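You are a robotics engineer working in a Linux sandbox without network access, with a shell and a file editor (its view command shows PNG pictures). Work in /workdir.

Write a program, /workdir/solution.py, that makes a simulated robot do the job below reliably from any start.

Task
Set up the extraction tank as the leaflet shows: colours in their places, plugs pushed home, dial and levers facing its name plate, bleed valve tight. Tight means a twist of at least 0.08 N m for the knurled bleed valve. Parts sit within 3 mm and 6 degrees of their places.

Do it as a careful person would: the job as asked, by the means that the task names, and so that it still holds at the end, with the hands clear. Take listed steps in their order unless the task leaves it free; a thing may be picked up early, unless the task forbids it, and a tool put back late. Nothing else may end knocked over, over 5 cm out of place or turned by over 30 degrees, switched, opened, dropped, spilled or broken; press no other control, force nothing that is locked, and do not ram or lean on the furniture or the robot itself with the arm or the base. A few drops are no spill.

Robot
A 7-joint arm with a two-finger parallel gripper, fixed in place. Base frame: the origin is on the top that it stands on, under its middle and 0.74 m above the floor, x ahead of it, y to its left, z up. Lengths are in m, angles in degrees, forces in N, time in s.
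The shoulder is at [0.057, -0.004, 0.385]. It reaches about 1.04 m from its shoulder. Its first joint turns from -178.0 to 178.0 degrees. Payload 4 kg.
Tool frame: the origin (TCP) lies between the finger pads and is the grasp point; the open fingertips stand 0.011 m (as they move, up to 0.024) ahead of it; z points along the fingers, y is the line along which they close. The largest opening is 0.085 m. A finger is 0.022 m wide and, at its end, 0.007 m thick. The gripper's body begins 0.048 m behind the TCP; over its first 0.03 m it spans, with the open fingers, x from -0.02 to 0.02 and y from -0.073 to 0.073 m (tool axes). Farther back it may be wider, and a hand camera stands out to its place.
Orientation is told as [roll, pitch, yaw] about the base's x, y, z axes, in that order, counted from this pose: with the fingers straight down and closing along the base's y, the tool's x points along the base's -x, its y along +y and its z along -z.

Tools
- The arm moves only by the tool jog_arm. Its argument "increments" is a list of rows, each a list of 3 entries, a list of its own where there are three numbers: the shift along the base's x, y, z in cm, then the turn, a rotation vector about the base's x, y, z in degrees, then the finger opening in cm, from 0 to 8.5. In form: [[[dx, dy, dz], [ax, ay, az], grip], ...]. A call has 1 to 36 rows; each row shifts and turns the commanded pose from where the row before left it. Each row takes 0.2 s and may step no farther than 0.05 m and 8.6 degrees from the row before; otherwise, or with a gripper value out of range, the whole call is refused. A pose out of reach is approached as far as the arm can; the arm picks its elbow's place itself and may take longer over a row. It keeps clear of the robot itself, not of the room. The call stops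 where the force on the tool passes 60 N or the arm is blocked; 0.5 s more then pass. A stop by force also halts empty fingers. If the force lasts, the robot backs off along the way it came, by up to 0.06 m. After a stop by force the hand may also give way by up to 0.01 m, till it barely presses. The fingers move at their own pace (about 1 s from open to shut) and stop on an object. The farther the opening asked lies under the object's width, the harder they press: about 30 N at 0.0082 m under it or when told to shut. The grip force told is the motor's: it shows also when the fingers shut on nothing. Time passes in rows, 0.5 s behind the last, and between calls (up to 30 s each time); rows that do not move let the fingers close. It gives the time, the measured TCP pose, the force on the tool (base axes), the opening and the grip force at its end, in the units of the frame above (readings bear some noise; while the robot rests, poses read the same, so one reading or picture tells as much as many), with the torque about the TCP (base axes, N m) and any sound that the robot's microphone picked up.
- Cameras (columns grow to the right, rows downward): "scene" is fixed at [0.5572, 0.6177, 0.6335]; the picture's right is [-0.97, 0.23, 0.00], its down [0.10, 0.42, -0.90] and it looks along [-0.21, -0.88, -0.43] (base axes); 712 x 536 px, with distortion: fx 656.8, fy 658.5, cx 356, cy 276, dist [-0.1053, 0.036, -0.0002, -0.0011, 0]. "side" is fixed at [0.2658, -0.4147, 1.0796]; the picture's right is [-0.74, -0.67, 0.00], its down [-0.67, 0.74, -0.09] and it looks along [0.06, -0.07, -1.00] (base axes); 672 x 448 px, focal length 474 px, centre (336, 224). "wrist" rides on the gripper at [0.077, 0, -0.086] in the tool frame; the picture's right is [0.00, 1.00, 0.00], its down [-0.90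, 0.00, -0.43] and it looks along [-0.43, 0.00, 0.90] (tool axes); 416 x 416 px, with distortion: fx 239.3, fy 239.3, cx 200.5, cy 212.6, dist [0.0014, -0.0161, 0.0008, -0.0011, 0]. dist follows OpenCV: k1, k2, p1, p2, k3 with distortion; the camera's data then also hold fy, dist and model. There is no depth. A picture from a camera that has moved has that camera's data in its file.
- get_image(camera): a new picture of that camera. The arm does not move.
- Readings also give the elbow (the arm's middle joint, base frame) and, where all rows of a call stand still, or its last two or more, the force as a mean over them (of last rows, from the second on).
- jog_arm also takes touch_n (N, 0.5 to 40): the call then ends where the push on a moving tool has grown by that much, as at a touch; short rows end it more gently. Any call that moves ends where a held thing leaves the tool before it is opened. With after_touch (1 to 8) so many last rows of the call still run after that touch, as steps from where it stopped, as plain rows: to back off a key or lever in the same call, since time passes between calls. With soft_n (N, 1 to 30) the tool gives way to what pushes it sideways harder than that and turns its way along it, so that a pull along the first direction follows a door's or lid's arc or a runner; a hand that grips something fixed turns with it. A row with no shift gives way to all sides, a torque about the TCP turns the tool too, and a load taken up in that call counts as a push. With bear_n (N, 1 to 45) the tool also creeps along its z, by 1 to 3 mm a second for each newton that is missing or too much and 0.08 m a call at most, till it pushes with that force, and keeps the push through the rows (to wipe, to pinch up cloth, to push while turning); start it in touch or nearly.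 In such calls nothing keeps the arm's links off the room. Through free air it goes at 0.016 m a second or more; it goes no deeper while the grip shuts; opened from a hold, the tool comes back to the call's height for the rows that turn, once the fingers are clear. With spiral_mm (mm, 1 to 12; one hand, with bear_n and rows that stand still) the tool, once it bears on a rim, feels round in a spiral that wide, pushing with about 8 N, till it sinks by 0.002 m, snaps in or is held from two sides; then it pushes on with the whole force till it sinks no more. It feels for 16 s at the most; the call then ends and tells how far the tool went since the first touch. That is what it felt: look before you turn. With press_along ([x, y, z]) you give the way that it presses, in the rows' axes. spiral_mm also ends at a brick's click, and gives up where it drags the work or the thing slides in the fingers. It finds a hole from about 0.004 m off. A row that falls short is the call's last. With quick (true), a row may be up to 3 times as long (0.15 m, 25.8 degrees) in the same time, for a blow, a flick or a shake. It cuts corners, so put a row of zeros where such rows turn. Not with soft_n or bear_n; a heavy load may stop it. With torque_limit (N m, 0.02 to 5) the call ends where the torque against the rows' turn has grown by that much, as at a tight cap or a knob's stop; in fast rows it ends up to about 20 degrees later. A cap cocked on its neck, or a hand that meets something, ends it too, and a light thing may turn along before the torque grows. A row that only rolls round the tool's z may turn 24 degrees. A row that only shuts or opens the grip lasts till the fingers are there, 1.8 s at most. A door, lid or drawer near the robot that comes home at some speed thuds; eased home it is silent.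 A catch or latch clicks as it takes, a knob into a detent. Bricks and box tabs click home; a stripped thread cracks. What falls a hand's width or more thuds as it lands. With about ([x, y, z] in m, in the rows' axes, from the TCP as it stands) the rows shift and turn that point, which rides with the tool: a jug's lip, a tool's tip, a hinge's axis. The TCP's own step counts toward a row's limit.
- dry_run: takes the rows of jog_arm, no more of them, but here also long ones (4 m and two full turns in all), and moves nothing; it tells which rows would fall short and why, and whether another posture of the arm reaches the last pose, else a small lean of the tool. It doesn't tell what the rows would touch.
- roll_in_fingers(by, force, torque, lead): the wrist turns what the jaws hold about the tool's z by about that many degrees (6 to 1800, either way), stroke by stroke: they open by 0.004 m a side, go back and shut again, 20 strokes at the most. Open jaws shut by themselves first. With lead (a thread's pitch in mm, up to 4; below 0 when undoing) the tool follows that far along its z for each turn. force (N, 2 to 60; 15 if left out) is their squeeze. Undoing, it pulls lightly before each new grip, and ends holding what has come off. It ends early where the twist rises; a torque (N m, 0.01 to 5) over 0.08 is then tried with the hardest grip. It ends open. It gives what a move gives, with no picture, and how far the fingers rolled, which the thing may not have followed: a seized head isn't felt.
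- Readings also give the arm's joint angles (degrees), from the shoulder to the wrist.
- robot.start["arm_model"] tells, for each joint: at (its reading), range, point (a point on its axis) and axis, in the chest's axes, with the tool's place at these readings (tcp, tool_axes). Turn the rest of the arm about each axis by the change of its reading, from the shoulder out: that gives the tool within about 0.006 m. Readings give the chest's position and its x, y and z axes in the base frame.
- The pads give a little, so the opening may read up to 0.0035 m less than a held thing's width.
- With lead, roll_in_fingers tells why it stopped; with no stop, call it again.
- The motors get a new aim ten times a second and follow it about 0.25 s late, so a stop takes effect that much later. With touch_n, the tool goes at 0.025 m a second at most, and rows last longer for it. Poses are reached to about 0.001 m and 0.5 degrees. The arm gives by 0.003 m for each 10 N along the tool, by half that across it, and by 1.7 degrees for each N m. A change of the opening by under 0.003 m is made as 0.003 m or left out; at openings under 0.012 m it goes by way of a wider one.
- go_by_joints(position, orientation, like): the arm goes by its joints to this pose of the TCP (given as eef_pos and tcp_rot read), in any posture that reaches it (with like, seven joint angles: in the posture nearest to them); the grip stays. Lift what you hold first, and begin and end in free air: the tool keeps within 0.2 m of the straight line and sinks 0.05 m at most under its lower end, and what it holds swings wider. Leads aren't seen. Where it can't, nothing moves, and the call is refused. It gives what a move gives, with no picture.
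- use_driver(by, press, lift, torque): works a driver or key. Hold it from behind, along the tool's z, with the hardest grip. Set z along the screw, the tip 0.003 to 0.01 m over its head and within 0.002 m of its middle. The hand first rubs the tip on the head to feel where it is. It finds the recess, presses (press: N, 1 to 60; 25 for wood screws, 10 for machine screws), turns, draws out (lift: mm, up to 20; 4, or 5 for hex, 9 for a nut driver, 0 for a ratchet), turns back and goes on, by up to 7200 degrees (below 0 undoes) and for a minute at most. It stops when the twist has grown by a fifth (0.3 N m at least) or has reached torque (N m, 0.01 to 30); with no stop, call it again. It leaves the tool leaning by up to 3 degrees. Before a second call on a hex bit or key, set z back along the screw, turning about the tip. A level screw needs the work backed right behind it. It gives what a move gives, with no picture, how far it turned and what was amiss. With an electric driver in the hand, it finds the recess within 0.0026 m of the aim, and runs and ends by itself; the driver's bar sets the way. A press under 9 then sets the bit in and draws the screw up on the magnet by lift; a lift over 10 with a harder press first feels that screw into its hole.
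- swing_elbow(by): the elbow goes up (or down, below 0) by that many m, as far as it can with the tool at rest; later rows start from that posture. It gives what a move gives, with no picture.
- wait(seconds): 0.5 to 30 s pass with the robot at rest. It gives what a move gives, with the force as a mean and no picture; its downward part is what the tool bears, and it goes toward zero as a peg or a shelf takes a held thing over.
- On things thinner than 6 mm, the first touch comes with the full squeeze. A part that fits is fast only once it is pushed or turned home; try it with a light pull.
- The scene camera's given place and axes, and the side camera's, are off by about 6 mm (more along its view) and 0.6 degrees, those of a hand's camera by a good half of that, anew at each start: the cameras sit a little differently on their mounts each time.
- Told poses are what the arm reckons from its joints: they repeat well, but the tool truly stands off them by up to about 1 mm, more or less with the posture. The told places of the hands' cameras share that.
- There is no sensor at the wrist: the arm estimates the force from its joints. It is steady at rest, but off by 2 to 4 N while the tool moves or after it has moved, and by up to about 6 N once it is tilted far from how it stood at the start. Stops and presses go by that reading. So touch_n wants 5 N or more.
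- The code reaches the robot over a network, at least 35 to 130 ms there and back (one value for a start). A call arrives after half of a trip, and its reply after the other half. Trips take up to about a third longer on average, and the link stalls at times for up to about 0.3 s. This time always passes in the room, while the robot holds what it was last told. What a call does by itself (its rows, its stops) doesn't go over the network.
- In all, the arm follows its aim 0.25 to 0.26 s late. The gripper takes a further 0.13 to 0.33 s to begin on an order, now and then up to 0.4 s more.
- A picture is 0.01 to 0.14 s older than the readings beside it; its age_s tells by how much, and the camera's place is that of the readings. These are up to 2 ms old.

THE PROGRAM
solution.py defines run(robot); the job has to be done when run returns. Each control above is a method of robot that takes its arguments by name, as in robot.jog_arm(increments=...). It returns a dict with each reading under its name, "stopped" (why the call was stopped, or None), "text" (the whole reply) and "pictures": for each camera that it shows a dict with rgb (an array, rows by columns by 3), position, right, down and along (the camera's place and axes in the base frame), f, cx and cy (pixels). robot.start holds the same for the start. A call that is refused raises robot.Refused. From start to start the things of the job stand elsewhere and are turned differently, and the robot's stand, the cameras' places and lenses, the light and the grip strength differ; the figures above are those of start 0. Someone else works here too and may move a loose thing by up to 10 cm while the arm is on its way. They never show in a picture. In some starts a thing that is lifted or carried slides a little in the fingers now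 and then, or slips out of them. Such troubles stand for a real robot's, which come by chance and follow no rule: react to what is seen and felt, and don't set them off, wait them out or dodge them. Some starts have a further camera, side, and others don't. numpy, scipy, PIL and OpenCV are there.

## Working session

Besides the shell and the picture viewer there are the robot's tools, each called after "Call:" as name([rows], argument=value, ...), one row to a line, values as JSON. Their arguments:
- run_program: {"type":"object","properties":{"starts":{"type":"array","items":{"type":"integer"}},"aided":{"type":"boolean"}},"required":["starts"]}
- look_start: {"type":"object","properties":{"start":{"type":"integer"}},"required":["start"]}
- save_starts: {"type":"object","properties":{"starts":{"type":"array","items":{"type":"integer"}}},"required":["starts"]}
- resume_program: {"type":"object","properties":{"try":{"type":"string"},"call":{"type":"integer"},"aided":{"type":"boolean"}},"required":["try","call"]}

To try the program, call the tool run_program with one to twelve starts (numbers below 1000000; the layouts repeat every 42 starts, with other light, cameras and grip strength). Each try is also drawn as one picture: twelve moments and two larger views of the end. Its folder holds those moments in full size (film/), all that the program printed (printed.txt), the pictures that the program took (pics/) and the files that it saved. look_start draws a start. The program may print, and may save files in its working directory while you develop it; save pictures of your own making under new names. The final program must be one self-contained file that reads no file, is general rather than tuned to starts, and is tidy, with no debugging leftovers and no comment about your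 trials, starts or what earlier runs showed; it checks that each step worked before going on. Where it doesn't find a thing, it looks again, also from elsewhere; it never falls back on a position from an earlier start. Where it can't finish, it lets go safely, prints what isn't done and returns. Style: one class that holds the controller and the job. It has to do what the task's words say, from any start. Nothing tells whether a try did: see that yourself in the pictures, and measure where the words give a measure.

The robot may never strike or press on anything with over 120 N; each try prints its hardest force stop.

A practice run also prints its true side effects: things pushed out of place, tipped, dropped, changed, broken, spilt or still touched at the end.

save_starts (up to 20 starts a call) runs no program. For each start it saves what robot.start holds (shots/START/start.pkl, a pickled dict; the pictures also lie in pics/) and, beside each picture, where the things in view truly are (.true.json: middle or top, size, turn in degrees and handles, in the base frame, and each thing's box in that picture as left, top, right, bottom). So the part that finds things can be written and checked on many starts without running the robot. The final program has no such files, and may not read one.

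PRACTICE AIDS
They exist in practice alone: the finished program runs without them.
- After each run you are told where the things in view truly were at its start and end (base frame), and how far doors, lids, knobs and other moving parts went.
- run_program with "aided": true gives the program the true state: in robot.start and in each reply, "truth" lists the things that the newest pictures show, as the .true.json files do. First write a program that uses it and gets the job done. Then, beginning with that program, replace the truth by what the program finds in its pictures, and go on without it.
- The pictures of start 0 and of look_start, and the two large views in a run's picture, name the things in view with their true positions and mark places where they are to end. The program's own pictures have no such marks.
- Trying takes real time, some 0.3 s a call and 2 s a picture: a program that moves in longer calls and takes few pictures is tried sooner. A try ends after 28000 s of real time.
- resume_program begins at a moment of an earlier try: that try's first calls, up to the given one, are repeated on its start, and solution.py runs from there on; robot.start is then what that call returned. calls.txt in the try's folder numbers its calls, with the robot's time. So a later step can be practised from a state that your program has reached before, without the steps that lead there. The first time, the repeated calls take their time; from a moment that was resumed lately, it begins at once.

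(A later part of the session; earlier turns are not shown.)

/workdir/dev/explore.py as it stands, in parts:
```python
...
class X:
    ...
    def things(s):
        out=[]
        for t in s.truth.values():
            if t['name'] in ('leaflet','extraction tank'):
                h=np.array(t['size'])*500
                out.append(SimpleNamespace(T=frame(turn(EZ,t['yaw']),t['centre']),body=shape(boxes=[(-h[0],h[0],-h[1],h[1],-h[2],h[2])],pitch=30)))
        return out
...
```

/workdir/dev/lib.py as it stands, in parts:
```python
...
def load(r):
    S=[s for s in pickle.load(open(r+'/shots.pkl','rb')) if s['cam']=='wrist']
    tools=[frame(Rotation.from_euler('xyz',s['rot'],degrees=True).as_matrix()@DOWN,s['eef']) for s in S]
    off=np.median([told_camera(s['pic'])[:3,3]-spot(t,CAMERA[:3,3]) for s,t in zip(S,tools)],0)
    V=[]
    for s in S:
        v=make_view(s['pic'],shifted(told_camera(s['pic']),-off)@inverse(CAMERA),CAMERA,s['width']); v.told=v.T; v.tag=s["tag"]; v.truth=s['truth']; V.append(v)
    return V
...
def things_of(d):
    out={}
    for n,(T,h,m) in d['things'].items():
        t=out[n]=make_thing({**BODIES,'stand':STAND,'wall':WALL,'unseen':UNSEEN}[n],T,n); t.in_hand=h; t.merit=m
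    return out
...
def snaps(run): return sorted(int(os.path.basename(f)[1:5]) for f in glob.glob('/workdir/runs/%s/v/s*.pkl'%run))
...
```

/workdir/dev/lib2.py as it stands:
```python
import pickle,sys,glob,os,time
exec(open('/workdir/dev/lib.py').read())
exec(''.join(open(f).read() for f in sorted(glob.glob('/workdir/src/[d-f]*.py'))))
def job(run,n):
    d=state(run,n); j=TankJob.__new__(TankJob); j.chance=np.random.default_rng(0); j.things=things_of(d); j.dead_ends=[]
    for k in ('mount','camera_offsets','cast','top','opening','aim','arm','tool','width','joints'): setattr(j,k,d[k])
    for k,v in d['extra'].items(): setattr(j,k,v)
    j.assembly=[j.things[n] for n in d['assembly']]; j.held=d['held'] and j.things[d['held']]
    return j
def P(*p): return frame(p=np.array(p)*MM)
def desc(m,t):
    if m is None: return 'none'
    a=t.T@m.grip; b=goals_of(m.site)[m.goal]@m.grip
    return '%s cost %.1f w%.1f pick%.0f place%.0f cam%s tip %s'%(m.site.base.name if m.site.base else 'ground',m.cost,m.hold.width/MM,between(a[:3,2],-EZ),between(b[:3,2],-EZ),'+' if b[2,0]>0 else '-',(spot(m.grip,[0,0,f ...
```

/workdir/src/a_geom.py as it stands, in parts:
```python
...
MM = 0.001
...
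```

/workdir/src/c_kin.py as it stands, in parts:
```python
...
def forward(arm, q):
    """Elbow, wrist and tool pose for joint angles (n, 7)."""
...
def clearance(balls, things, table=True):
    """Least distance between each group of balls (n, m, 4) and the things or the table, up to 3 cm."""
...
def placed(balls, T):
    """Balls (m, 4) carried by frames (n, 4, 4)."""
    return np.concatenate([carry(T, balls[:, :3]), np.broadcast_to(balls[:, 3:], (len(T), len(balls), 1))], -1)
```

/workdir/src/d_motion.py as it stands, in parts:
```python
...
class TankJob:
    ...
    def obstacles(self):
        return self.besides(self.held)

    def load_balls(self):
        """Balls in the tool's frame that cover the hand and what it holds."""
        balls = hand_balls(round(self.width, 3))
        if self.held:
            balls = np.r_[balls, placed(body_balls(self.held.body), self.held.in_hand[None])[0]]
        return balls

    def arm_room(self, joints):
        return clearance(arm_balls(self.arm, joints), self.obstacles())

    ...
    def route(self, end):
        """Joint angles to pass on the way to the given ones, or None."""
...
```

```bash
cd /workdir; cat > dev/t10.py <<'E'
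exec(open('/workdir/dev/lib2.py').read())
np.set_printoptions(precision=1)
run='013_start27'
def jb(n):
    d=pickle.load(open('/workdir/runs/%s/v/%04d.pkl'%(run,n),'rb'))['state']; j=job(run,snaps(run)[0]); j.things=things_of(d)
    for k in ('opening','aim','tool','width','joints'): setattr(j,k,d[k])
    j.held=d['held'] and j.things[d['held']]; return j
for a,b in ((150,153),(563,566),(586,589)):
    A,B=jb(a),jb(b); print(a,A.joints,A.tool[:3,3]/MM,'\n',b,B.joints,B.tool[:3,3]/MM)
    stops=A.route(B.joints); 
    for s,e in zip([A.joints]+stops,stops):
        path=np.linspace(s,e,12); T=forward(A.arm,path)[2]
        print('  leg',e,'\n   z',T[:,2,3]/MM,'\n   room',clearance(placed(A.load_balls(),T),A.obstacles())/MM, A.arm_room(path).min())
E
python dev/t10.py; sed -n '563,566p;586,589p' runs/013_start27/calls.txt
```

```text
150 [ 48.6  39.3   0.6 130.4  -1.3  10.4 -85.7] [275.  240.7  91.8] 
 153 [ 26.6  51.4   0.   83.5   0.1  45.  -66.5] [553.7 247.3 115.6]
  leg [ 37.4  40.5  -0.  106.3  -0.1  33.3 -76.5] 
   z [ 91.8  93.5  95.7  98.3 101.3 104.6 108.4 112.5 117.1 121.9 127.2 132.8] 
   room [18.4 14.1 11.9  5.  -0.5 -3.6  1.1  8.7 18.4 14.8  2.1 -4. ] 0.03
  leg [ 26.6  51.4   0.   83.5   0.1  45.  -66.5] 
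   z [132.8 131.3 129.8 128.3 126.8 125.2 123.7 122.2 120.6 119.1 117.6 116. ] 
   room [-4.  -5.5  2.1 14.9 27.9 21.2  8.6 -3.9 -3.6  2.3 14.3 20.3] 0.03
563 [ 13.3  49.3 -33.  121.5 109.4  25.  129.2] [446.4 280.3  98. ] 
 566 [31.7 55.4 -0.2 79.6 -2.1 60.  -7.2] [468.8 268.1 102.7]
  leg [ 20.2  48.1 -20.3 100.4  51.2  47.2  64.4] 
   z [ 92.9  93.8  95.2  97.1  99.4 102.  104.9 107.9 111.1 114.4 117.8 121.3] 
   room [17.4 13.2  2.  -6.4 -2.9  4.4  4.   3.2  0.6 -5.5 -6.2 -6.2] 0.03
  leg [31.7 55.4 -0.2 79.6 -2.1 60.  -7.2] 
   z [121.3 117.7 114.5 111.6 109.  106.8 105.  103.5 102.6 102.1 102.1 102.8] 
   room [-6.2 -4.9 -1.7  1.2  2.2  3.8  3.7  3.7  4.   6.  11.8 18.9] 0.03
586 [38.9 58.4 -0.6 73.7  7.3 52.4 46. ] [517.3 338.9  87.2] 
 589 [ 26.5  50.6 -12.4 115.6 147.7  18.6 -53.5] [518.  310.3  86. ]
563 1409.7 s get_image
564 1415.3 s go_by_joints
565 1419.8 s go_by_joints
566 1419.9 s get_image
586 1447.1 s get_image
587 1451.2 s go_by_joints
588 1456.0 s go_by_joints
589 1456.1 s get_imageTraceback (most recent call last):
  File "/workdir/dev/t10.py", line 11, in <module>
    for s,e in zip([A.joints]+stops,stops):
                   ~~~~~~~~~~^~~~~~
TypeError: can only concatenate list (not "NoneType") to list
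```

```bash
cd /workdir; L=runs/013_start27/log.txt; grep -m1 -A12 "choose stopcock 1" $L | cut -c1-170; grep -A9 "roll" $L | head -14 | cut -c1-300; ls runs/013_start27; cat runs/013_start27/printed.txt | head -5; grep "^    435 " $L | sed 's/posit.*like//' | cut -c150-400
```

```text
 choose stopcock 1   -> ground cost 33.0 w35.0 pick0 place0 cam- tip [ 1.   0.3 17.5]
  confirm 307 stopcock 1 3 True 1.26 err [0.1 0.4 0.1] tilt 90/90 yaw 160.1/161.0
    308 854s jog_ [0. 0. 0.]  p [270.5 296.7  82. ] F [ 0.6 -0.5  0.9] M [-3. 15. -9.] w43.7 g0 mF: [0.72, -0.58, 0.93]
    309 855s jog_ [  0.1  -0.  -35. ]  p [270.3 296.8  46.8] F [ 1.4 -1.1  0.4] M [  4.  14. -11.] w43.7 g0 
    310 857s jog_ [  0.   0. -15.] touch=10 p [270.3 296.9  31.8] F [-0.1 -0.7  0.1] M [9. 3. 3.] w43.7 g0 
    311 858s jog_ [0. 0. 0.]  p [270.6 297.3  33.2] F [0.2 1.3 4.2] M [-6. 22. -7.] w25.9 g6 mF: [0.12, 0.25, 2.56]
    312 860s jog_ [0. 0. 0.]  p [270.4 297.   33.1] F [0.9 0.4 0.6] M [-3. 15. -5.] w41.6 g0 mF: [0.99, 0.18, 0.65]
    313 861s jog_ [ 0.  0. 10.]  p [270.8 296.7  41.8] F [ 0.1 -0.4 -0.9] M [  9.   4. -17.] w41.6 g0 
    314 862s jog_ [ 0.  0. 40.]  p [270.2 296.   82. ] F [ 1.9  0.  -0.9] M [ -9.  31. -21.] w41.6 g0 
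    315 864s jog_ [0. 0. 0.]  p [270.3 296.3  82. ] F [ 2.2 -0.3 -0.8] M [ -8.  34. -21.] w85.1 g0 mF: [2.12, -0.23, -0.79]
 take False
SNAP 315 locate stopcock 1 cpu 87
  confirm 319 stopcock 1 2 True 1.24 err [-0.2 -0.   0.4] tilt 91/90 yaw 157.9/161.0
    291 808s roll  by=1800 force=15 torqu=0.12 lead=1 p [536.1 213.4 131.5] F [1.8 0.1 0.6] M [-23.  27.  -7.] w38.8 g0 mF: [1.65, -0.19, 0.61] fingers rolled: 980.0 strokes: 6
    292 809s jog_ [0. 0. 0.]  p [536.1 213.3 131.4] F [1.9 0.3 0.8] M [-25.  28.  -5.] w45.5 g0 mF: [1.8, 0.2, 0.74]
    293 810s jog_ [ 0.  0. 10.]  p [536.2 214.  141.9] F [0.6 0.  0. ] M [-21.   6. -21.] w45.5 g0 
    294 812s jog_ [ 0.  0. 40.]  p [536.5 213.5 181.4] F [ 0.1 -0.8  1. ] M [ -7.  21. -20.] w45.5 g0 
    295 813s jog_ [0. 0. 0.]  p [536.5 213.5 181. ] F [ 0.1 -0.5  1. ] M [-12.  19. -18.] w85.1 g0 mF: [0.11, -0.43, 1.03]
 put True
SNAP 295 locate valve cpu 84
  confirm 299 valve 2 True 1.07 err [ 0.   0.6 -0.2] tilt 3/0 yaw 174.2/-79.0
  confirm 299 lid 2 True 1.06 err [ 0.   0.5 -1. ] tilt 0/0 yaw -175.5/-176.0
SNAP 299 locate stopcock 1 cpu 85
calls.txt
film
film.png
log.txt
pics
printed.txt
solution.py
v
in install
    self.locate(move.site.base.name)
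    ~~~~~~~~~~~^^^^^^^^^^^^^^^^^^^^^
  File "solution.py", line 1767, in g
    r=f(j,*a,**k)
p.float64(86.89792272088256), np.float64(24.97947120476694), np.float64(96.31737663838243)] p [ 74.  383.9  73.7] F [1.3 0.  0.9] M [-7. 18. -2.] w6.3 g0 stopped: the held thing left the tool
```

```bash
cd /workdir; wc -l src/*.py dev/*.py; cat dev/mk.sh; cat src/a_geom.py src/a_shape.py
```

```text
   105 src/a_geom.py
   178 src/a_shape.py
    54 src/b_cam.py
   150 src/b_fit.py
   234 src/b_search.py
   130 src/c_kin.py
   139 src/c_parts.py
   168 src/c_plan.py
   147 src/d_motion.py
   223 src/e_see.py
   190 src/f_job.py
    41 dev/base.py
    45 dev/calib_small.py
    57 dev/collect.py
    67 dev/dims.py
    19 dev/dims2.py
    20 dev/dims3.py
    57 dev/explore.py
    23 dev/leaf.py
    61 dev/lib.py
    14 dev/lib2.py
    27 dev/models.py
    17 dev/mont.py
    12 dev/moves.py
    14 dev/show.py
    87 dev/spy.py
    15 dev/survey.py
     6 dev/t1.py
    13 dev/t10.py
    13 dev/t2.py
     9 dev/t3.py
    32 dev/t4.py
    18 dev/t5.py
     6 dev/t6.py
    12 dev/t7.py
    11 dev/t8.py
    10 dev/t9.py
    13 dev/t_big.py
    14 dev/t_cal.py
    20 dev/t_he.py
    30 dev/t_moves.py
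    11 dev/t_plate.py
    20 dev/t_reach.py
     7 dev/t_reach2.py
    18 dev/t_scene.py
    22 dev/t_small.py
     9 dev/truth.py
  2588 total
#!/bin/bash
cd /workdir; cat src/*.py dev/spy.py $@ > solution.py; python -c "import ast;ast.parse(open('solution.py').read())" && python -m pyflakes solution.py 2>/dev/null | grep -v "imported\|redefinition"; true
"""Sets up the extraction tank as its leaflet shows.

Every part is found in the hand camera's pictures by fitting a model of it, is moved with a
grasp that is checked for reach and room, and is looked at again after each move.
Lengths are in metres and angles in degrees, except in the tables of shapes (millimetres).
"""
from functools import lru_cache
from types import SimpleNamespace

import cv2
import numpy as np
from scipy.spatial import ConvexHull
from scipy.spatial.transform import Rotation

MM = 0.001
EX, EY, EZ = np.eye(3)
DOWN = np.diag([-1.0, 1.0, -1.0])


# ---------------------------------------------------------------- frames

def unit(v):
    v = np.asarray(v, float)
    return v / np.maximum(np.linalg.norm(v, axis=-1, keepdims=True), 1e-12)


def turn(axis, degrees):
    """Rotation matrices about an axis, for one angle or many."""
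    return Rotation.from_rotvec(unit(axis) * np.radians(degrees)[..., None]).as_matrix()


def rotvec(R):
    return Rotation.from_matrix(R).as_rotvec(degrees=True)


def frame(R=np.eye(3), p=(0, 0, 0)):
    R, p = np.asarray(R, float), np.asarray(p, float)
    T = np.zeros(np.broadcast_shapes(R.shape[:-2], p.shape[:-1]) + (4, 4))
    T[..., :3, :3], T[..., :3, 3], T[..., 3, 3] = R, p, 1
    return T


def inverse(T):
    R = np.swapaxes(T[..., :3, :3], -1, -2)
    return frame(R, -(R @ T[..., :3, 3:])[..., 0])


def carry(T, points):
    """Points (n, 3) as seen from outside the frame or frames T."""
    return points @ np.swapaxes(T[..., :3, :3], -1, -2) + T[..., None, :3, 3]


def spot(T, point):
    return T[..., :3, :3] @ np.asarray(point, float) + T[..., :3, 3]


def shifted(T, by):
    return frame(T[..., :3, :3], T[..., :3, 3] + by)


def axes(z, x):
    """Rotation whose z is the given one and whose x is as near as can be to the given one."""
    z = unit(z)
    y = unit(np.cross(z, x))
    return np.stack([np.cross(y, z), y, np.broadcast_to(z, y.shape)], -1)


def between(a, b):
    """Angle between two directions."""
    return np.degrees(np.arccos(np.clip(np.sum(unit(a) * unit(b), -1), -1, 1)))


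def heading(v):
    return np.degrees(np.arctan2(v[..., 1], v[..., 0]))


def wrap(angle):
    return (angle + 180) % 360 - 180


def swing(a, b):
    """Rotation vector of the shortest turn from direction a to direction b."""
    return unit(np.cross(a, b)) * between(a, b)[..., None]


def from_rotvec(v):
    return Rotation.from_rotvec(v, degrees=True).as_matrix()


def gap(A, B):
    """Distance and angle between two frames."""
    return (np.linalg.norm(A[:3, 3] - B[:3, 3]),
            np.linalg.norm(rotvec(A[:3, :3] @ B[:3, :3].T)))


def lean_and_yaw(R):
    """A tool orientation as a lean from straight down (rotation vector) and a yaw."""
    lean = swing(-EZ, R[..., :, 2])
    upright = from_rotvec(-lean) @ R
    return lean, heading(-upright[..., :, 0])


def tool_rotation(lean, yaw):
    return from_rotvec(lean) @ turn(EZ, yaw) @ DOWN


# ---------------------------------------------------------------- shapes (mm)

def box_lines(b):
    x0, x1, y0, y1, z0, z1 = b
    ring = [(x0, y0), (x1, y0), (x1, y1), (x0, y1)]
    lines = [((*ring[k], z), (*ring[k - 1], z)) for z in (z1, z0) for k in range(4)]
    return lines + [((*c, z0), (*c, z1)) for c in ring]


def across(axis):
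    a = unit(np.cross(axis, EX if abs(axis[0]) < 0.9 else EY))
    return a, np.cross(axis, a)


def stations(a, b, pitch):
    a, b = np.asarray(a, float), np.asarray(b, float)
    n = max(1, round(np.linalg.norm(b - a) / pitch))
    return a + (np.arange(n)[:, None] + 0.5) / n * (b - a)


def field(xs, ys, zs):
    return np.stack(np.meshgrid(xs, ys, zs), -1).reshape(-1, 3)


def post(r, z0, z1, colour=None, x=0, y=0):
    return (x, y, z0), (x, y, z1), r, colour


def rim_lines(x, y, z):
    return box_lines((-x, x, -y, y, z, z))[:4]


def skin_of(boxes, rods, pitch):
    """Patches of the coloured surfaces: rows of place, outward normal times area, and colour."""
    patches = []
    for *box, colour in boxes:
        low, high = np.reshape(box, (3, 2)).T
        for k in range(3):
            i, j = (k + 1) % 3, (k + 2) % 3
            us, vs = (stations([low[m]], [high[m]], pitch)[:, 0] for m in (i, j))
            area = (high - low)[i] * (high - low)[j] / len(us) / len(vs)
            patches += [(np.roll([level, u, v], k), sign * area * np.eye(3)[k], colour)
                        for level, sign in ((low[k], -1), (high[k], 1)) for u in us for v in vs]
    for a, b, r, colour in rods:
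        axis, centres = unit(np.subtract(b, a)), stations(a, b, pitch)
        angles = stations([0], [2 * np.pi], min(pitch / r, 1.0))
        outward = np.cos(angles) * across(axis)[0] + np.sin(angles) * across(axis)[1]
        area = 2 * np.pi * r * np.linalg.norm(np.subtract(b, a)) / len(centres) / len(angles)
        patches += [(c + r * n, area * n, colour) for c in centres for n in outward]
        patches += [(end + 0.7 * r * n, sign * np.pi * r * r / len(angles) * axis, colour)
                    for end, sign in ((a, -1), (b, 1)) for n in outward]
    return patches


def shape(boxes=(), rods=(), holes=(), lines=(), glass=(), patches=(), pitch=1.5, **facts):
    """A body made of coloured boxes and rods, with holes (x, y, floor, top, radius), lines and patches."""
    body = SimpleNamespace(
        boxes=np.array([b[:6] for b in boxes], float).reshape(-1, 3, 2) * MM,
        glass=np.array(glass, float).reshape(-1, 3, 2) * MM,
        holes=np.array(holes, float).reshape(-1, 5) * MM,
        rods=[(np.array(a) * MM, np.array(b) * MM, r * MM) for a, b, r, _ in rods], pitch=pitch * MM, **facts)
    rings = [(np.array([x, y, top]), EZ, r) for x, y, _, top, r in holes]
    rings += [(np.array(end), unit(np.subtract(b, a)), r) for a, b, r, _ in rods for end in (a, b)]
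    points, tangents = [], []
    for a, b in list(lines) + [line for box in boxes for line in box_lines(box[:6])]:
        points.append(stations(a, b, pitch))
        tangents.append(np.tile(unit(np.subtract(b, a)), (len(points[-1]), 1)))
    for centre, axis, r in rings:
        angle = stations([0], [2 * np.pi], min(pitch, 2.0) / r)
        a, b = across(axis)
        points.append(centre + r * (np.cos(angle) * a + np.sin(angle) * b))
        tangents.append(np.cos(angle) * b - np.sin(angle) * a)
    body.points, body.tangents = np.concatenate(points) * MM, np.concatenate(tangents)
    body.middle = (body.points.min(0) + body.points.max(0)) / 2
    body.size = np.linalg.norm(body.points - body.middle, axis=1).max()
    extent = np.concatenate([body.points, *np.swapaxes(body.glass, 1, 2)])
    body.corners = field(*zip(extent.min(0), extent.max(0)))
    skin = [p for p in skin_of(boxes, rods, max(6, body.size / MM / 5))
            if p[2] and distance_to(body, (p[0] + 0.2 * unit(p[1])) * MM) > 0] + list(patches)
    body.paint = SimpleNamespace(points=np.array([p[0] for p in skin]) * MM, normals=np.array([p[1] for p in skin]),
                                 colours=np.array([p[2] for p in skin]))
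    return body


def make_thing(body, T, name=None):
    """A body at a pose; while it is held, in_hand is its pose in the tool's frame and hold the way it is gripped."""
    return SimpleNamespace(body=body, T=T, name=name, in_hand=None, hold=None, merit=0)


def middle_of(thing):
    return spot(thing.T, thing.body.middle)


def stands(thing):
    return thing.T[2, 2] > 0.85


def blocked(body, points, eye, skin=0.3 * MM):
    """Which points the body hides from the eye (all in the body's frame)."""
    d = eye - points
    d = np.where(np.abs(d) < 1e-9, 1e-9, d)
    hit = np.zeros(len(points), bool)
    for box in body.boxes:
        t0, t1 = (box[:, 0] + skin - points) / d, (box[:, 1] - skin - points) / d
        hit |= np.maximum(np.minimum(t0, t1).max(1), 0) < np.minimum(np.maximum(t0, t1).min(1), 1)
    for a, b, r in body.rods:
        axis, length = unit(b - a), np.linalg.norm(b - a)
        h, dh = (points - a) @ axis, d @ axis + 1e-12
        o, e = points - a - h[:, None] * axis, d - dh[:, None] * axis
        A, B = np.sum(e * e, 1) + 1e-12, np.sum(o * e, 1)
        disc = B * B - A * (np.sum(o * o, 1) - (r - skin) ** 2)
        root = np.sqrt(np.maximum(disc, 0))
        t0, t1 = (skin - h) / dh, (length - skin - h) / dh
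        enter = np.maximum(np.maximum((-B - root) / A, np.minimum(t0, t1)), 0)
        hit |= (disc > 0) & (enter < np.minimum(np.minimum((root - B) / A, np.maximum(t0, t1)), 1))
    return hit


def outline(body, eye):
    """Points and tangents of all edges of the body, with the flanks of its rods as seen from the eye."""
    points, tangents = [body.points], [body.tangents]
    for a, b, r in body.rods:
        axis = unit(b - a)
        out = eye - a - ((eye - a) @ axis) * axis
        c = min(r / (np.linalg.norm(out) + 1e-9), 1)
        line = stations(a, b, min(body.pitch, 1.5 * MM))
        for sign in (-1, 1):
            points.append(line + r * (c * unit(out) + sign * np.sqrt(1 - c * c) * np.cross(axis, unit(out))))
            tangents.append(np.tile(axis, (len(line), 1)))
    return np.concatenate(points), np.concatenate(tangents)


def distance_to(body, points, hollow=False):
    """Signed distance of points (..., 3) from the body, in its frame; its holes count if it is hollow."""
    best = np.full(points.shape[:-1], 1.0)
    for box in [*body.boxes, *body.glass]:
        q = np.abs(points - box.mean(1)) - (box[:, 1] - box[:, 0]) / 2
        best = np.minimum(best, np.linalg.norm(np.maximum(q, 0), axis=-1) + np.minimum(q.max(-1), 0))
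    for a, b, r in body.rods:
        axis, o = unit(b - a), points - (a + b) / 2
        h = o @ axis
        dr = np.sqrt(np.maximum(np.sum(o * o, -1) - h * h, 0)) - r
        dh = np.abs(h) - np.linalg.norm(b - a) / 2
        best = np.minimum(best, np.hypot(np.maximum(dr, 0), np.maximum(dh, 0)) + np.minimum(np.maximum(dr, dh), 0))
    for x, y, floor, _, r in body.holes if hollow else ():
        best = np.maximum(best, np.minimum(r - np.hypot(points[..., 0] - x, points[..., 1] - y), points[..., 2] - floor))
    return best


def finger_reach(width):
    """How far the fingertips stand ahead of the TCP at an opening."""
    return np.sqrt(0.0575 ** 2 - (width / 2 - 0.0055) ** 2) - 0.033


def hand_blocks(width):
    """The hand at an opening, as eight-cornered blocks in the tool's frame."""
    w, tip = width / MM / 2, finger_reach(width) / MM
    knee = (min(w + 50, 73), -64 - 0.5 * max(w - 15, 0))
    side_views = [
        (11, [(w, tip), (w + 7, tip), (w + 7.5, tip - 7), (w, tip - 7)]),
        (11.5, [(w, tip - 7), (w + 11.5, tip - 9), (w + 13, tip - 35), (w, tip - 35)]),
        (14, [(w + 0.5, tip - 35), (w + 15, tip - 35), (w + 32, tip - 47), (w + 1, tip - 52)]),
        (8, [(w + 18, tip - 52), (w + 32, tip - 47), knee, (knee[0] - 18, knee[1])]),
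        (19.5, [(w + 1, tip - 42), (w + 14, tip - 42), (21, -78), (6, -78)]),
        (15, [(30, -76), knee, (knee[0] - 5, knee[1] - 20), (30, -96)])]
    blocks = [[(x, s * y, z) for x in (-half, half) for y, z in quad]
              for half, quad in side_views for s in (-1, 1)]
    profiles = [
        (23, [(-15, -48), (15, -48), (15, -75), (-15, -75)]),
        (38, [(-20, -72), (20, -72), (38, -100), (-38, -100)]),
        (19, [(-55, -79), (-28, -79), (-28, -126), (-55, -126)]),
        (23, [(62, -97), (89, -82), (102, -106), (74, -124)]),
        (12, [(36, -116), (66, -102), (74, -118), (36, -134)]),
        (46, [(36, -124), (80, -124), (80, -178), (36, -178)])]
    blocks += [[(x, y, z) for y in (-half, half) for x, z in quad] for half, quad in profiles]
    return np.array(blocks) * MM
```

```bash
cd /workdir; cat src/b_cam.py src/b_fit.py
```

```text
# ---------------------------------------------------------------- pictures

CAMERA = frame(axes([-0.4301, 0, 0.9027], EY), [0.077, 0, -0.087])
HUES = {"red": (-8, 20, 0.33), "orange": (-55, 16, 0.42), "yellow": (-87, 15, 0.4),
        "blue": (140, 16, 0.52), "teal": (180, 14, 0.36)}


def lens_of(picture):
    return SimpleNamespace(
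        f=np.array([picture["f"], picture.get("fy", picture["f"])], float),
        centre=np.array([picture["cx"], picture["cy"]], float) - 0.5,
        dist=np.array(picture.get("dist", np.zeros(5)), float),
        size=np.array(picture["rgb"].shape[1::-1]))


def told_camera(picture):
    R = axes(picture["along"], picture["right"])
    return frame(R, picture["position"])


def to_pixels(lens, local):
    """Pixels of points given in the camera's frame; points out of its cone land far outside."""
    z = np.maximum(local[..., 2], 1e-4)
    x, y = local[..., 0] / z, local[..., 1] / z
    r2 = np.minimum(x * x + y * y, 2.0)
    k1, k2, p1, p2, k3 = lens.dist
    gain = 1 + r2 * (k1 + r2 * (k2 + r2 * k3))
    xy, near = x * y, r2 < 2.0
    u = x * gain + near * (2 * p1 * xy + p2 * (r2 + 2 * x * x))
    v = y * gain + near * (p1 * (r2 + 2 * y * y) + 2 * p2 * xy)
    return np.stack([u, v], -1) * lens.f + lens.centre


def project(view, points):
    return to_pixels(view.lens, (points - view.T[:3, 3]) @ view.T[:3, :3])


def rays(view, pixels):
    K = np.diag([*view.lens.f, 1.0])
    K[:2, 2] = view.lens.centre
    flat = cv2.undistortPoints(np.asarray(pixels, float).reshape(-1, 1, 2), K, view.lens.dist)[:, 0]
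    return unit(np.c_[flat, np.ones(len(flat))]) @ view.T[:3, :3].T


def sample(image, pixels):
    """Bilinear values of an image at pixels (..., 2); zero outside."""
    flat = np.clip(pixels, -9, 9999).reshape(-1, 2).astype(np.float32)
    grid = np.concatenate([flat, np.zeros((-len(flat) % 1024, 2), np.float32)]).reshape(-1, 1024, 2)
    if not len(flat):
        return np.zeros(pixels.shape[:-1] + image.shape[2:], image.dtype)
    values = cv2.remap(image, grid, None, cv2.INTER_LINEAR)
    return values.reshape((-1,) + image.shape[2:])[:len(flat)].reshape(pixels.shape[:-1] + image.shape[2:])


# ---------------------------------------------------------------- fitting shapes to pictures

def hand_mask(lens, mount, width):
    """Pixels that the hand leaves free."""
    free = np.ones(lens.size[::-1], np.uint8)
    for block in hand_blocks(width)[:14]:
        local = carry(inverse(mount), block)
        local[:, 2] = np.maximum(local[:, 2], 0.02)
        corners = np.clip(local[:, :2] / local[:, 2:] * lens.f + lens.centre, -3000, 3000)
        cv2.fillConvexPoly(free, cv2.convexHull(corners.round().astype(np.int32)), 0)
    free[0] = free[int(0.83 * len(free)):] = free[:, [0, -1]] = 0
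    return cv2.erode(free, np.ones((7, 7), np.uint8))


def make_view(picture, tool, mount, width):
    lens = lens_of(picture)
    return SimpleNamespace(lens=lens, tool=tool, T=tool @ mount, width=width, free=hand_mask(lens, mount, width),
                           image=cv2.GaussianBlur(picture["rgb"].astype(np.float32), (0, 0), 0.5))


def visible(view, thing, others, points):
    """Which points (in the thing's frame) the view shows."""
    eye, world = view.T[:3, 3], carry(thing.T, points)
    local = (world - eye) @ view.T[:3, :3]
    seen = (local[:, 2] > 0.03) & (sample(view.free, to_pixels(view.lens, local)) > 0) & (world[:, 2] > -3 * MM)
    sight = unit(middle_of(thing) - eye)
    for other in [thing, *others]:
        off = np.cross(middle_of(other) - eye, sight)
        if seen.any() and off @ off < (other.body.size + 1.3 * thing.body.size) ** 2:
            back = inverse(other.T)
            seen[seen] = ~blocked(other.body, carry(back, world[seen]), spot(back, eye))
    return seen


def hidden_share(thing, others, eye):
    """The share of a thing that others hide from an eye."""
    points = carry(thing.T, thing.body.points[::12])
    hidden = np.zeros(len(points), bool)
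    for other in others:
        if np.linalg.norm(middle_of(other) - middle_of(thing)) < other.body.size + 0.08:
            hidden |= blocked(other.body, carry(inverse(other.T), points), spot(inverse(other.T), eye))
    return hidden.mean()


def nearest_edges(view, world, tangents, reach):
    """Searches across projected edges for the picture's own: offsets, normals and strengths."""
    uv = project(view, world)
    t = project(view, world + tangents * MM) - uv
    foreshortened = np.linalg.norm(t, axis=1) / (view.lens.f[0] * MM / np.linalg.norm(world - view.T[:3, 3], axis=1))
    t = unit(t)
    n = t[:, ::-1] * [-1, 1]
    s = np.arange(-reach - 1.5, reach + 1.6, 0.5)
    line = uv[:, None] + s[:, None] * n[:, None]
    profile = sum(sample(view.image, line + k * t[:, None]) for k in (-0.8, 0, 0.8)) / 3
    step = profile[:, 3:] - profile[:, :-3]
    grey = step.mean(2)
    slope = np.sqrt(grey ** 2 + 4 * np.mean((step - grey[..., None]) ** 2, 2))
    slope /= profile.mean((1, 2))[:, None] + 25
    s = (np.arange(slope.shape[1]) * 0.5 - reach - 0.75)[1:-1]
    left, mid, right = slope[:, :-2], slope[:, 1:-1], slope[:, 2:]
    merit = np.minimum(mid, 0.35) ** 0.7 * np.exp(-(s / reach) ** 2) * ((mid >= left) & (mid > right))
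    merit *= sample(view.free, line[:, 3:3 + len(s)]) > 0
    i, k = np.arange(len(uv)), merit.argmax(1)
    curve = np.minimum(left[i, k] - 2 * mid[i, k] + right[i, k], -1e-6)
    offset = s[k] + np.clip(0.25 * (left[i, k] - right[i, k]) / curve, -0.25, 0.25)
    strength = np.clip((mid[i, k] - 0.025) / 0.1, 0, 1) * (merit[i, k] > 0)
    return offset, n, strength, np.clip(foreshortened, 0, 1)


def edge_rows(view, thing, others, reach):
    """Edge offsets of a thing in one view, and how they change with its pose and the camera's."""
    points, tangents = outline(thing.body, spot(inverse(thing.T), view.T[:3, 3]))
    seen = visible(view, thing, others, points)
    world = carry(thing.T, points[seen])
    offset, n, strength, share = nearest_edges(view, world, tangents[seen] @ thing.T[:3, :3].T, reach)
    local = (world - view.T[:3, 3]) @ view.T[:3, :3]
    m = np.c_[n, -np.sum(n * local[:, :2], 1) / local[:, 2]] * view.lens.f[0] / local[:, 2:]
    outer = m @ view.T[:3, :3].T
    return SimpleNamespace(offset=offset, strength=strength, share=share, seen=seen, normal=outer,
                           by_pose=np.c_[outer, np.cross(world - thing.T[:3, 3], outer)],
                           by_camera=-np.c_[m, np.cross(local, m)])


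def trust(rows, reach):
    return rows.strength * rows.share / (1 + (rows.offset / (0.25 * reach + 0.15)) ** 2)


def nudged(T, step):
    return frame(Rotation.from_rotvec(step[3:]).as_matrix() @ T[:3, :3], T[:3, 3] + step[:3])


def fit(thing, views, others, slack, reaches=(5, 4, 3, 2, 2, 1.5), basis=np.eye(3), anchor=None):
    """Moves a thing onto its edges in the views.

    slack gives how far it may stray from the anchor: three shifts (mm) and three turns (degrees)
    along the columns of basis.
    """
    anchor = thing.T if anchor is None else anchor
    B = np.kron(np.eye(2), basis)
    prior = B @ np.diag(1 / (np.array(slack) * ([MM] * 3 + [np.pi / 180] * 3)) ** 2) @ B.T
    for reach in reaches:
        rows = [edge_rows(view, thing, others, reach) for view in views]
        J, r = np.concatenate([q.by_pose for q in rows]), np.concatenate([q.offset for q in rows])
        w = np.concatenate([trust(q, reach) for q in rows]) / (0.4 * reach) ** 2
        strayed = np.r_[thing.T[:3, 3] - anchor[:3, 3], np.radians(rotvec(thing.T[:3, :3] @ anchor[:3, :3].T))]
        thing.T = nudged(thing.T, np.linalg.solve(J.T @ (J * w[:, None]) + prior, J.T @ (w * r) - prior @ strayed))


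def support(thing, views, others):
    """The share of a thing's visible edges that the pictures confirm."""
    rows = [edge_rows(view, thing, others, 2) for view in views]
    found = sum(np.sum(q.share * q.strength * np.exp(-(q.offset / 0.9) ** 2)) for q in rows)
    return found / (sum(q.share.sum() for q in rows) + 10)


def slide_onto_edges(thing, view, shifts):
    """The thing, moved by that one of many shifts at which its edges fit the view best."""
    points = carry(thing.T, thing.body.points[::2])
    pixels = project(view, points + shifts[:, None])
    normals = unit(project(view, points + thing.body.tangents[::2] @ thing.T[:3, :3].T * MM) - project(view, points))
    normals = normals[:, ::-1] * [-1, 1]
    shade = np.log(view.image.mean(2) + 25)
    steps = np.abs(sample(shade, pixels + normals) - sample(shade, pixels - normals))
    found = []
    for k in spread_out(shifts, np.minimum(steps, 0.25).sum(1), 1.5 * MM, 12):
        found.append(make_thing(thing.body, shifted(thing.T, shifts[k])))
        fit(found[-1], [view], [], [2, 2, 2, 0.01, 0.01, 0.01], (3, 2, 2))
    return max(found, key=lambda moved: support(moved, [view], []))


def calibrate(views, thing, mount, own_view, fingers):
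    """How the camera sits on the hand, from views of a thing that stands still and a view of the fingers."""
    degree, start = np.pi / 180, thing.T
    spread = np.r_[[4 * MM] * 3, [0.6 * degree] * 3, [20 * MM] * 2, 0.1 * MM, [0.03 * degree] * 2, 5 * degree,
                   [0.15 * MM] * 3, [0.02 * degree] * 2, 0.3 * degree, ([0.7 * MM] * 3 + [0.07 * degree] * 3) * len(views)]
    x = np.zeros(len(spread))
    for wide in (10, 8, 6, 5, 4, 3, 2, 2, 1.5):
        H, g = np.diag(spread ** -2), -x * spread ** -2
        for k, view in enumerate([own_view, *views]):
            own, reach = np.arange(6) + 12 + 6 * k, wide if k else min(wide, 2.5)
            view.T = view.tool @ mount @ nudged(np.eye(4), x[:6] + x[own])
            rows = edge_rows(view, thing if k else fingers, [], reach)
            J, used = np.c_[rows.by_camera, rows.by_pose * (k > 0), rows.by_camera], np.r_[np.arange(12), own]
            weighted = J.T * trust(rows, reach) / (0.4 * reach) ** 2
            H[np.ix_(used, used)] += weighted @ J
            g[used] += weighted @ rows.offset
        x += np.linalg.solve(H, g)
        thing.T = nudged(start, x[6:12])
    return mount @ nudged(np.eye(4), x[:6])
```

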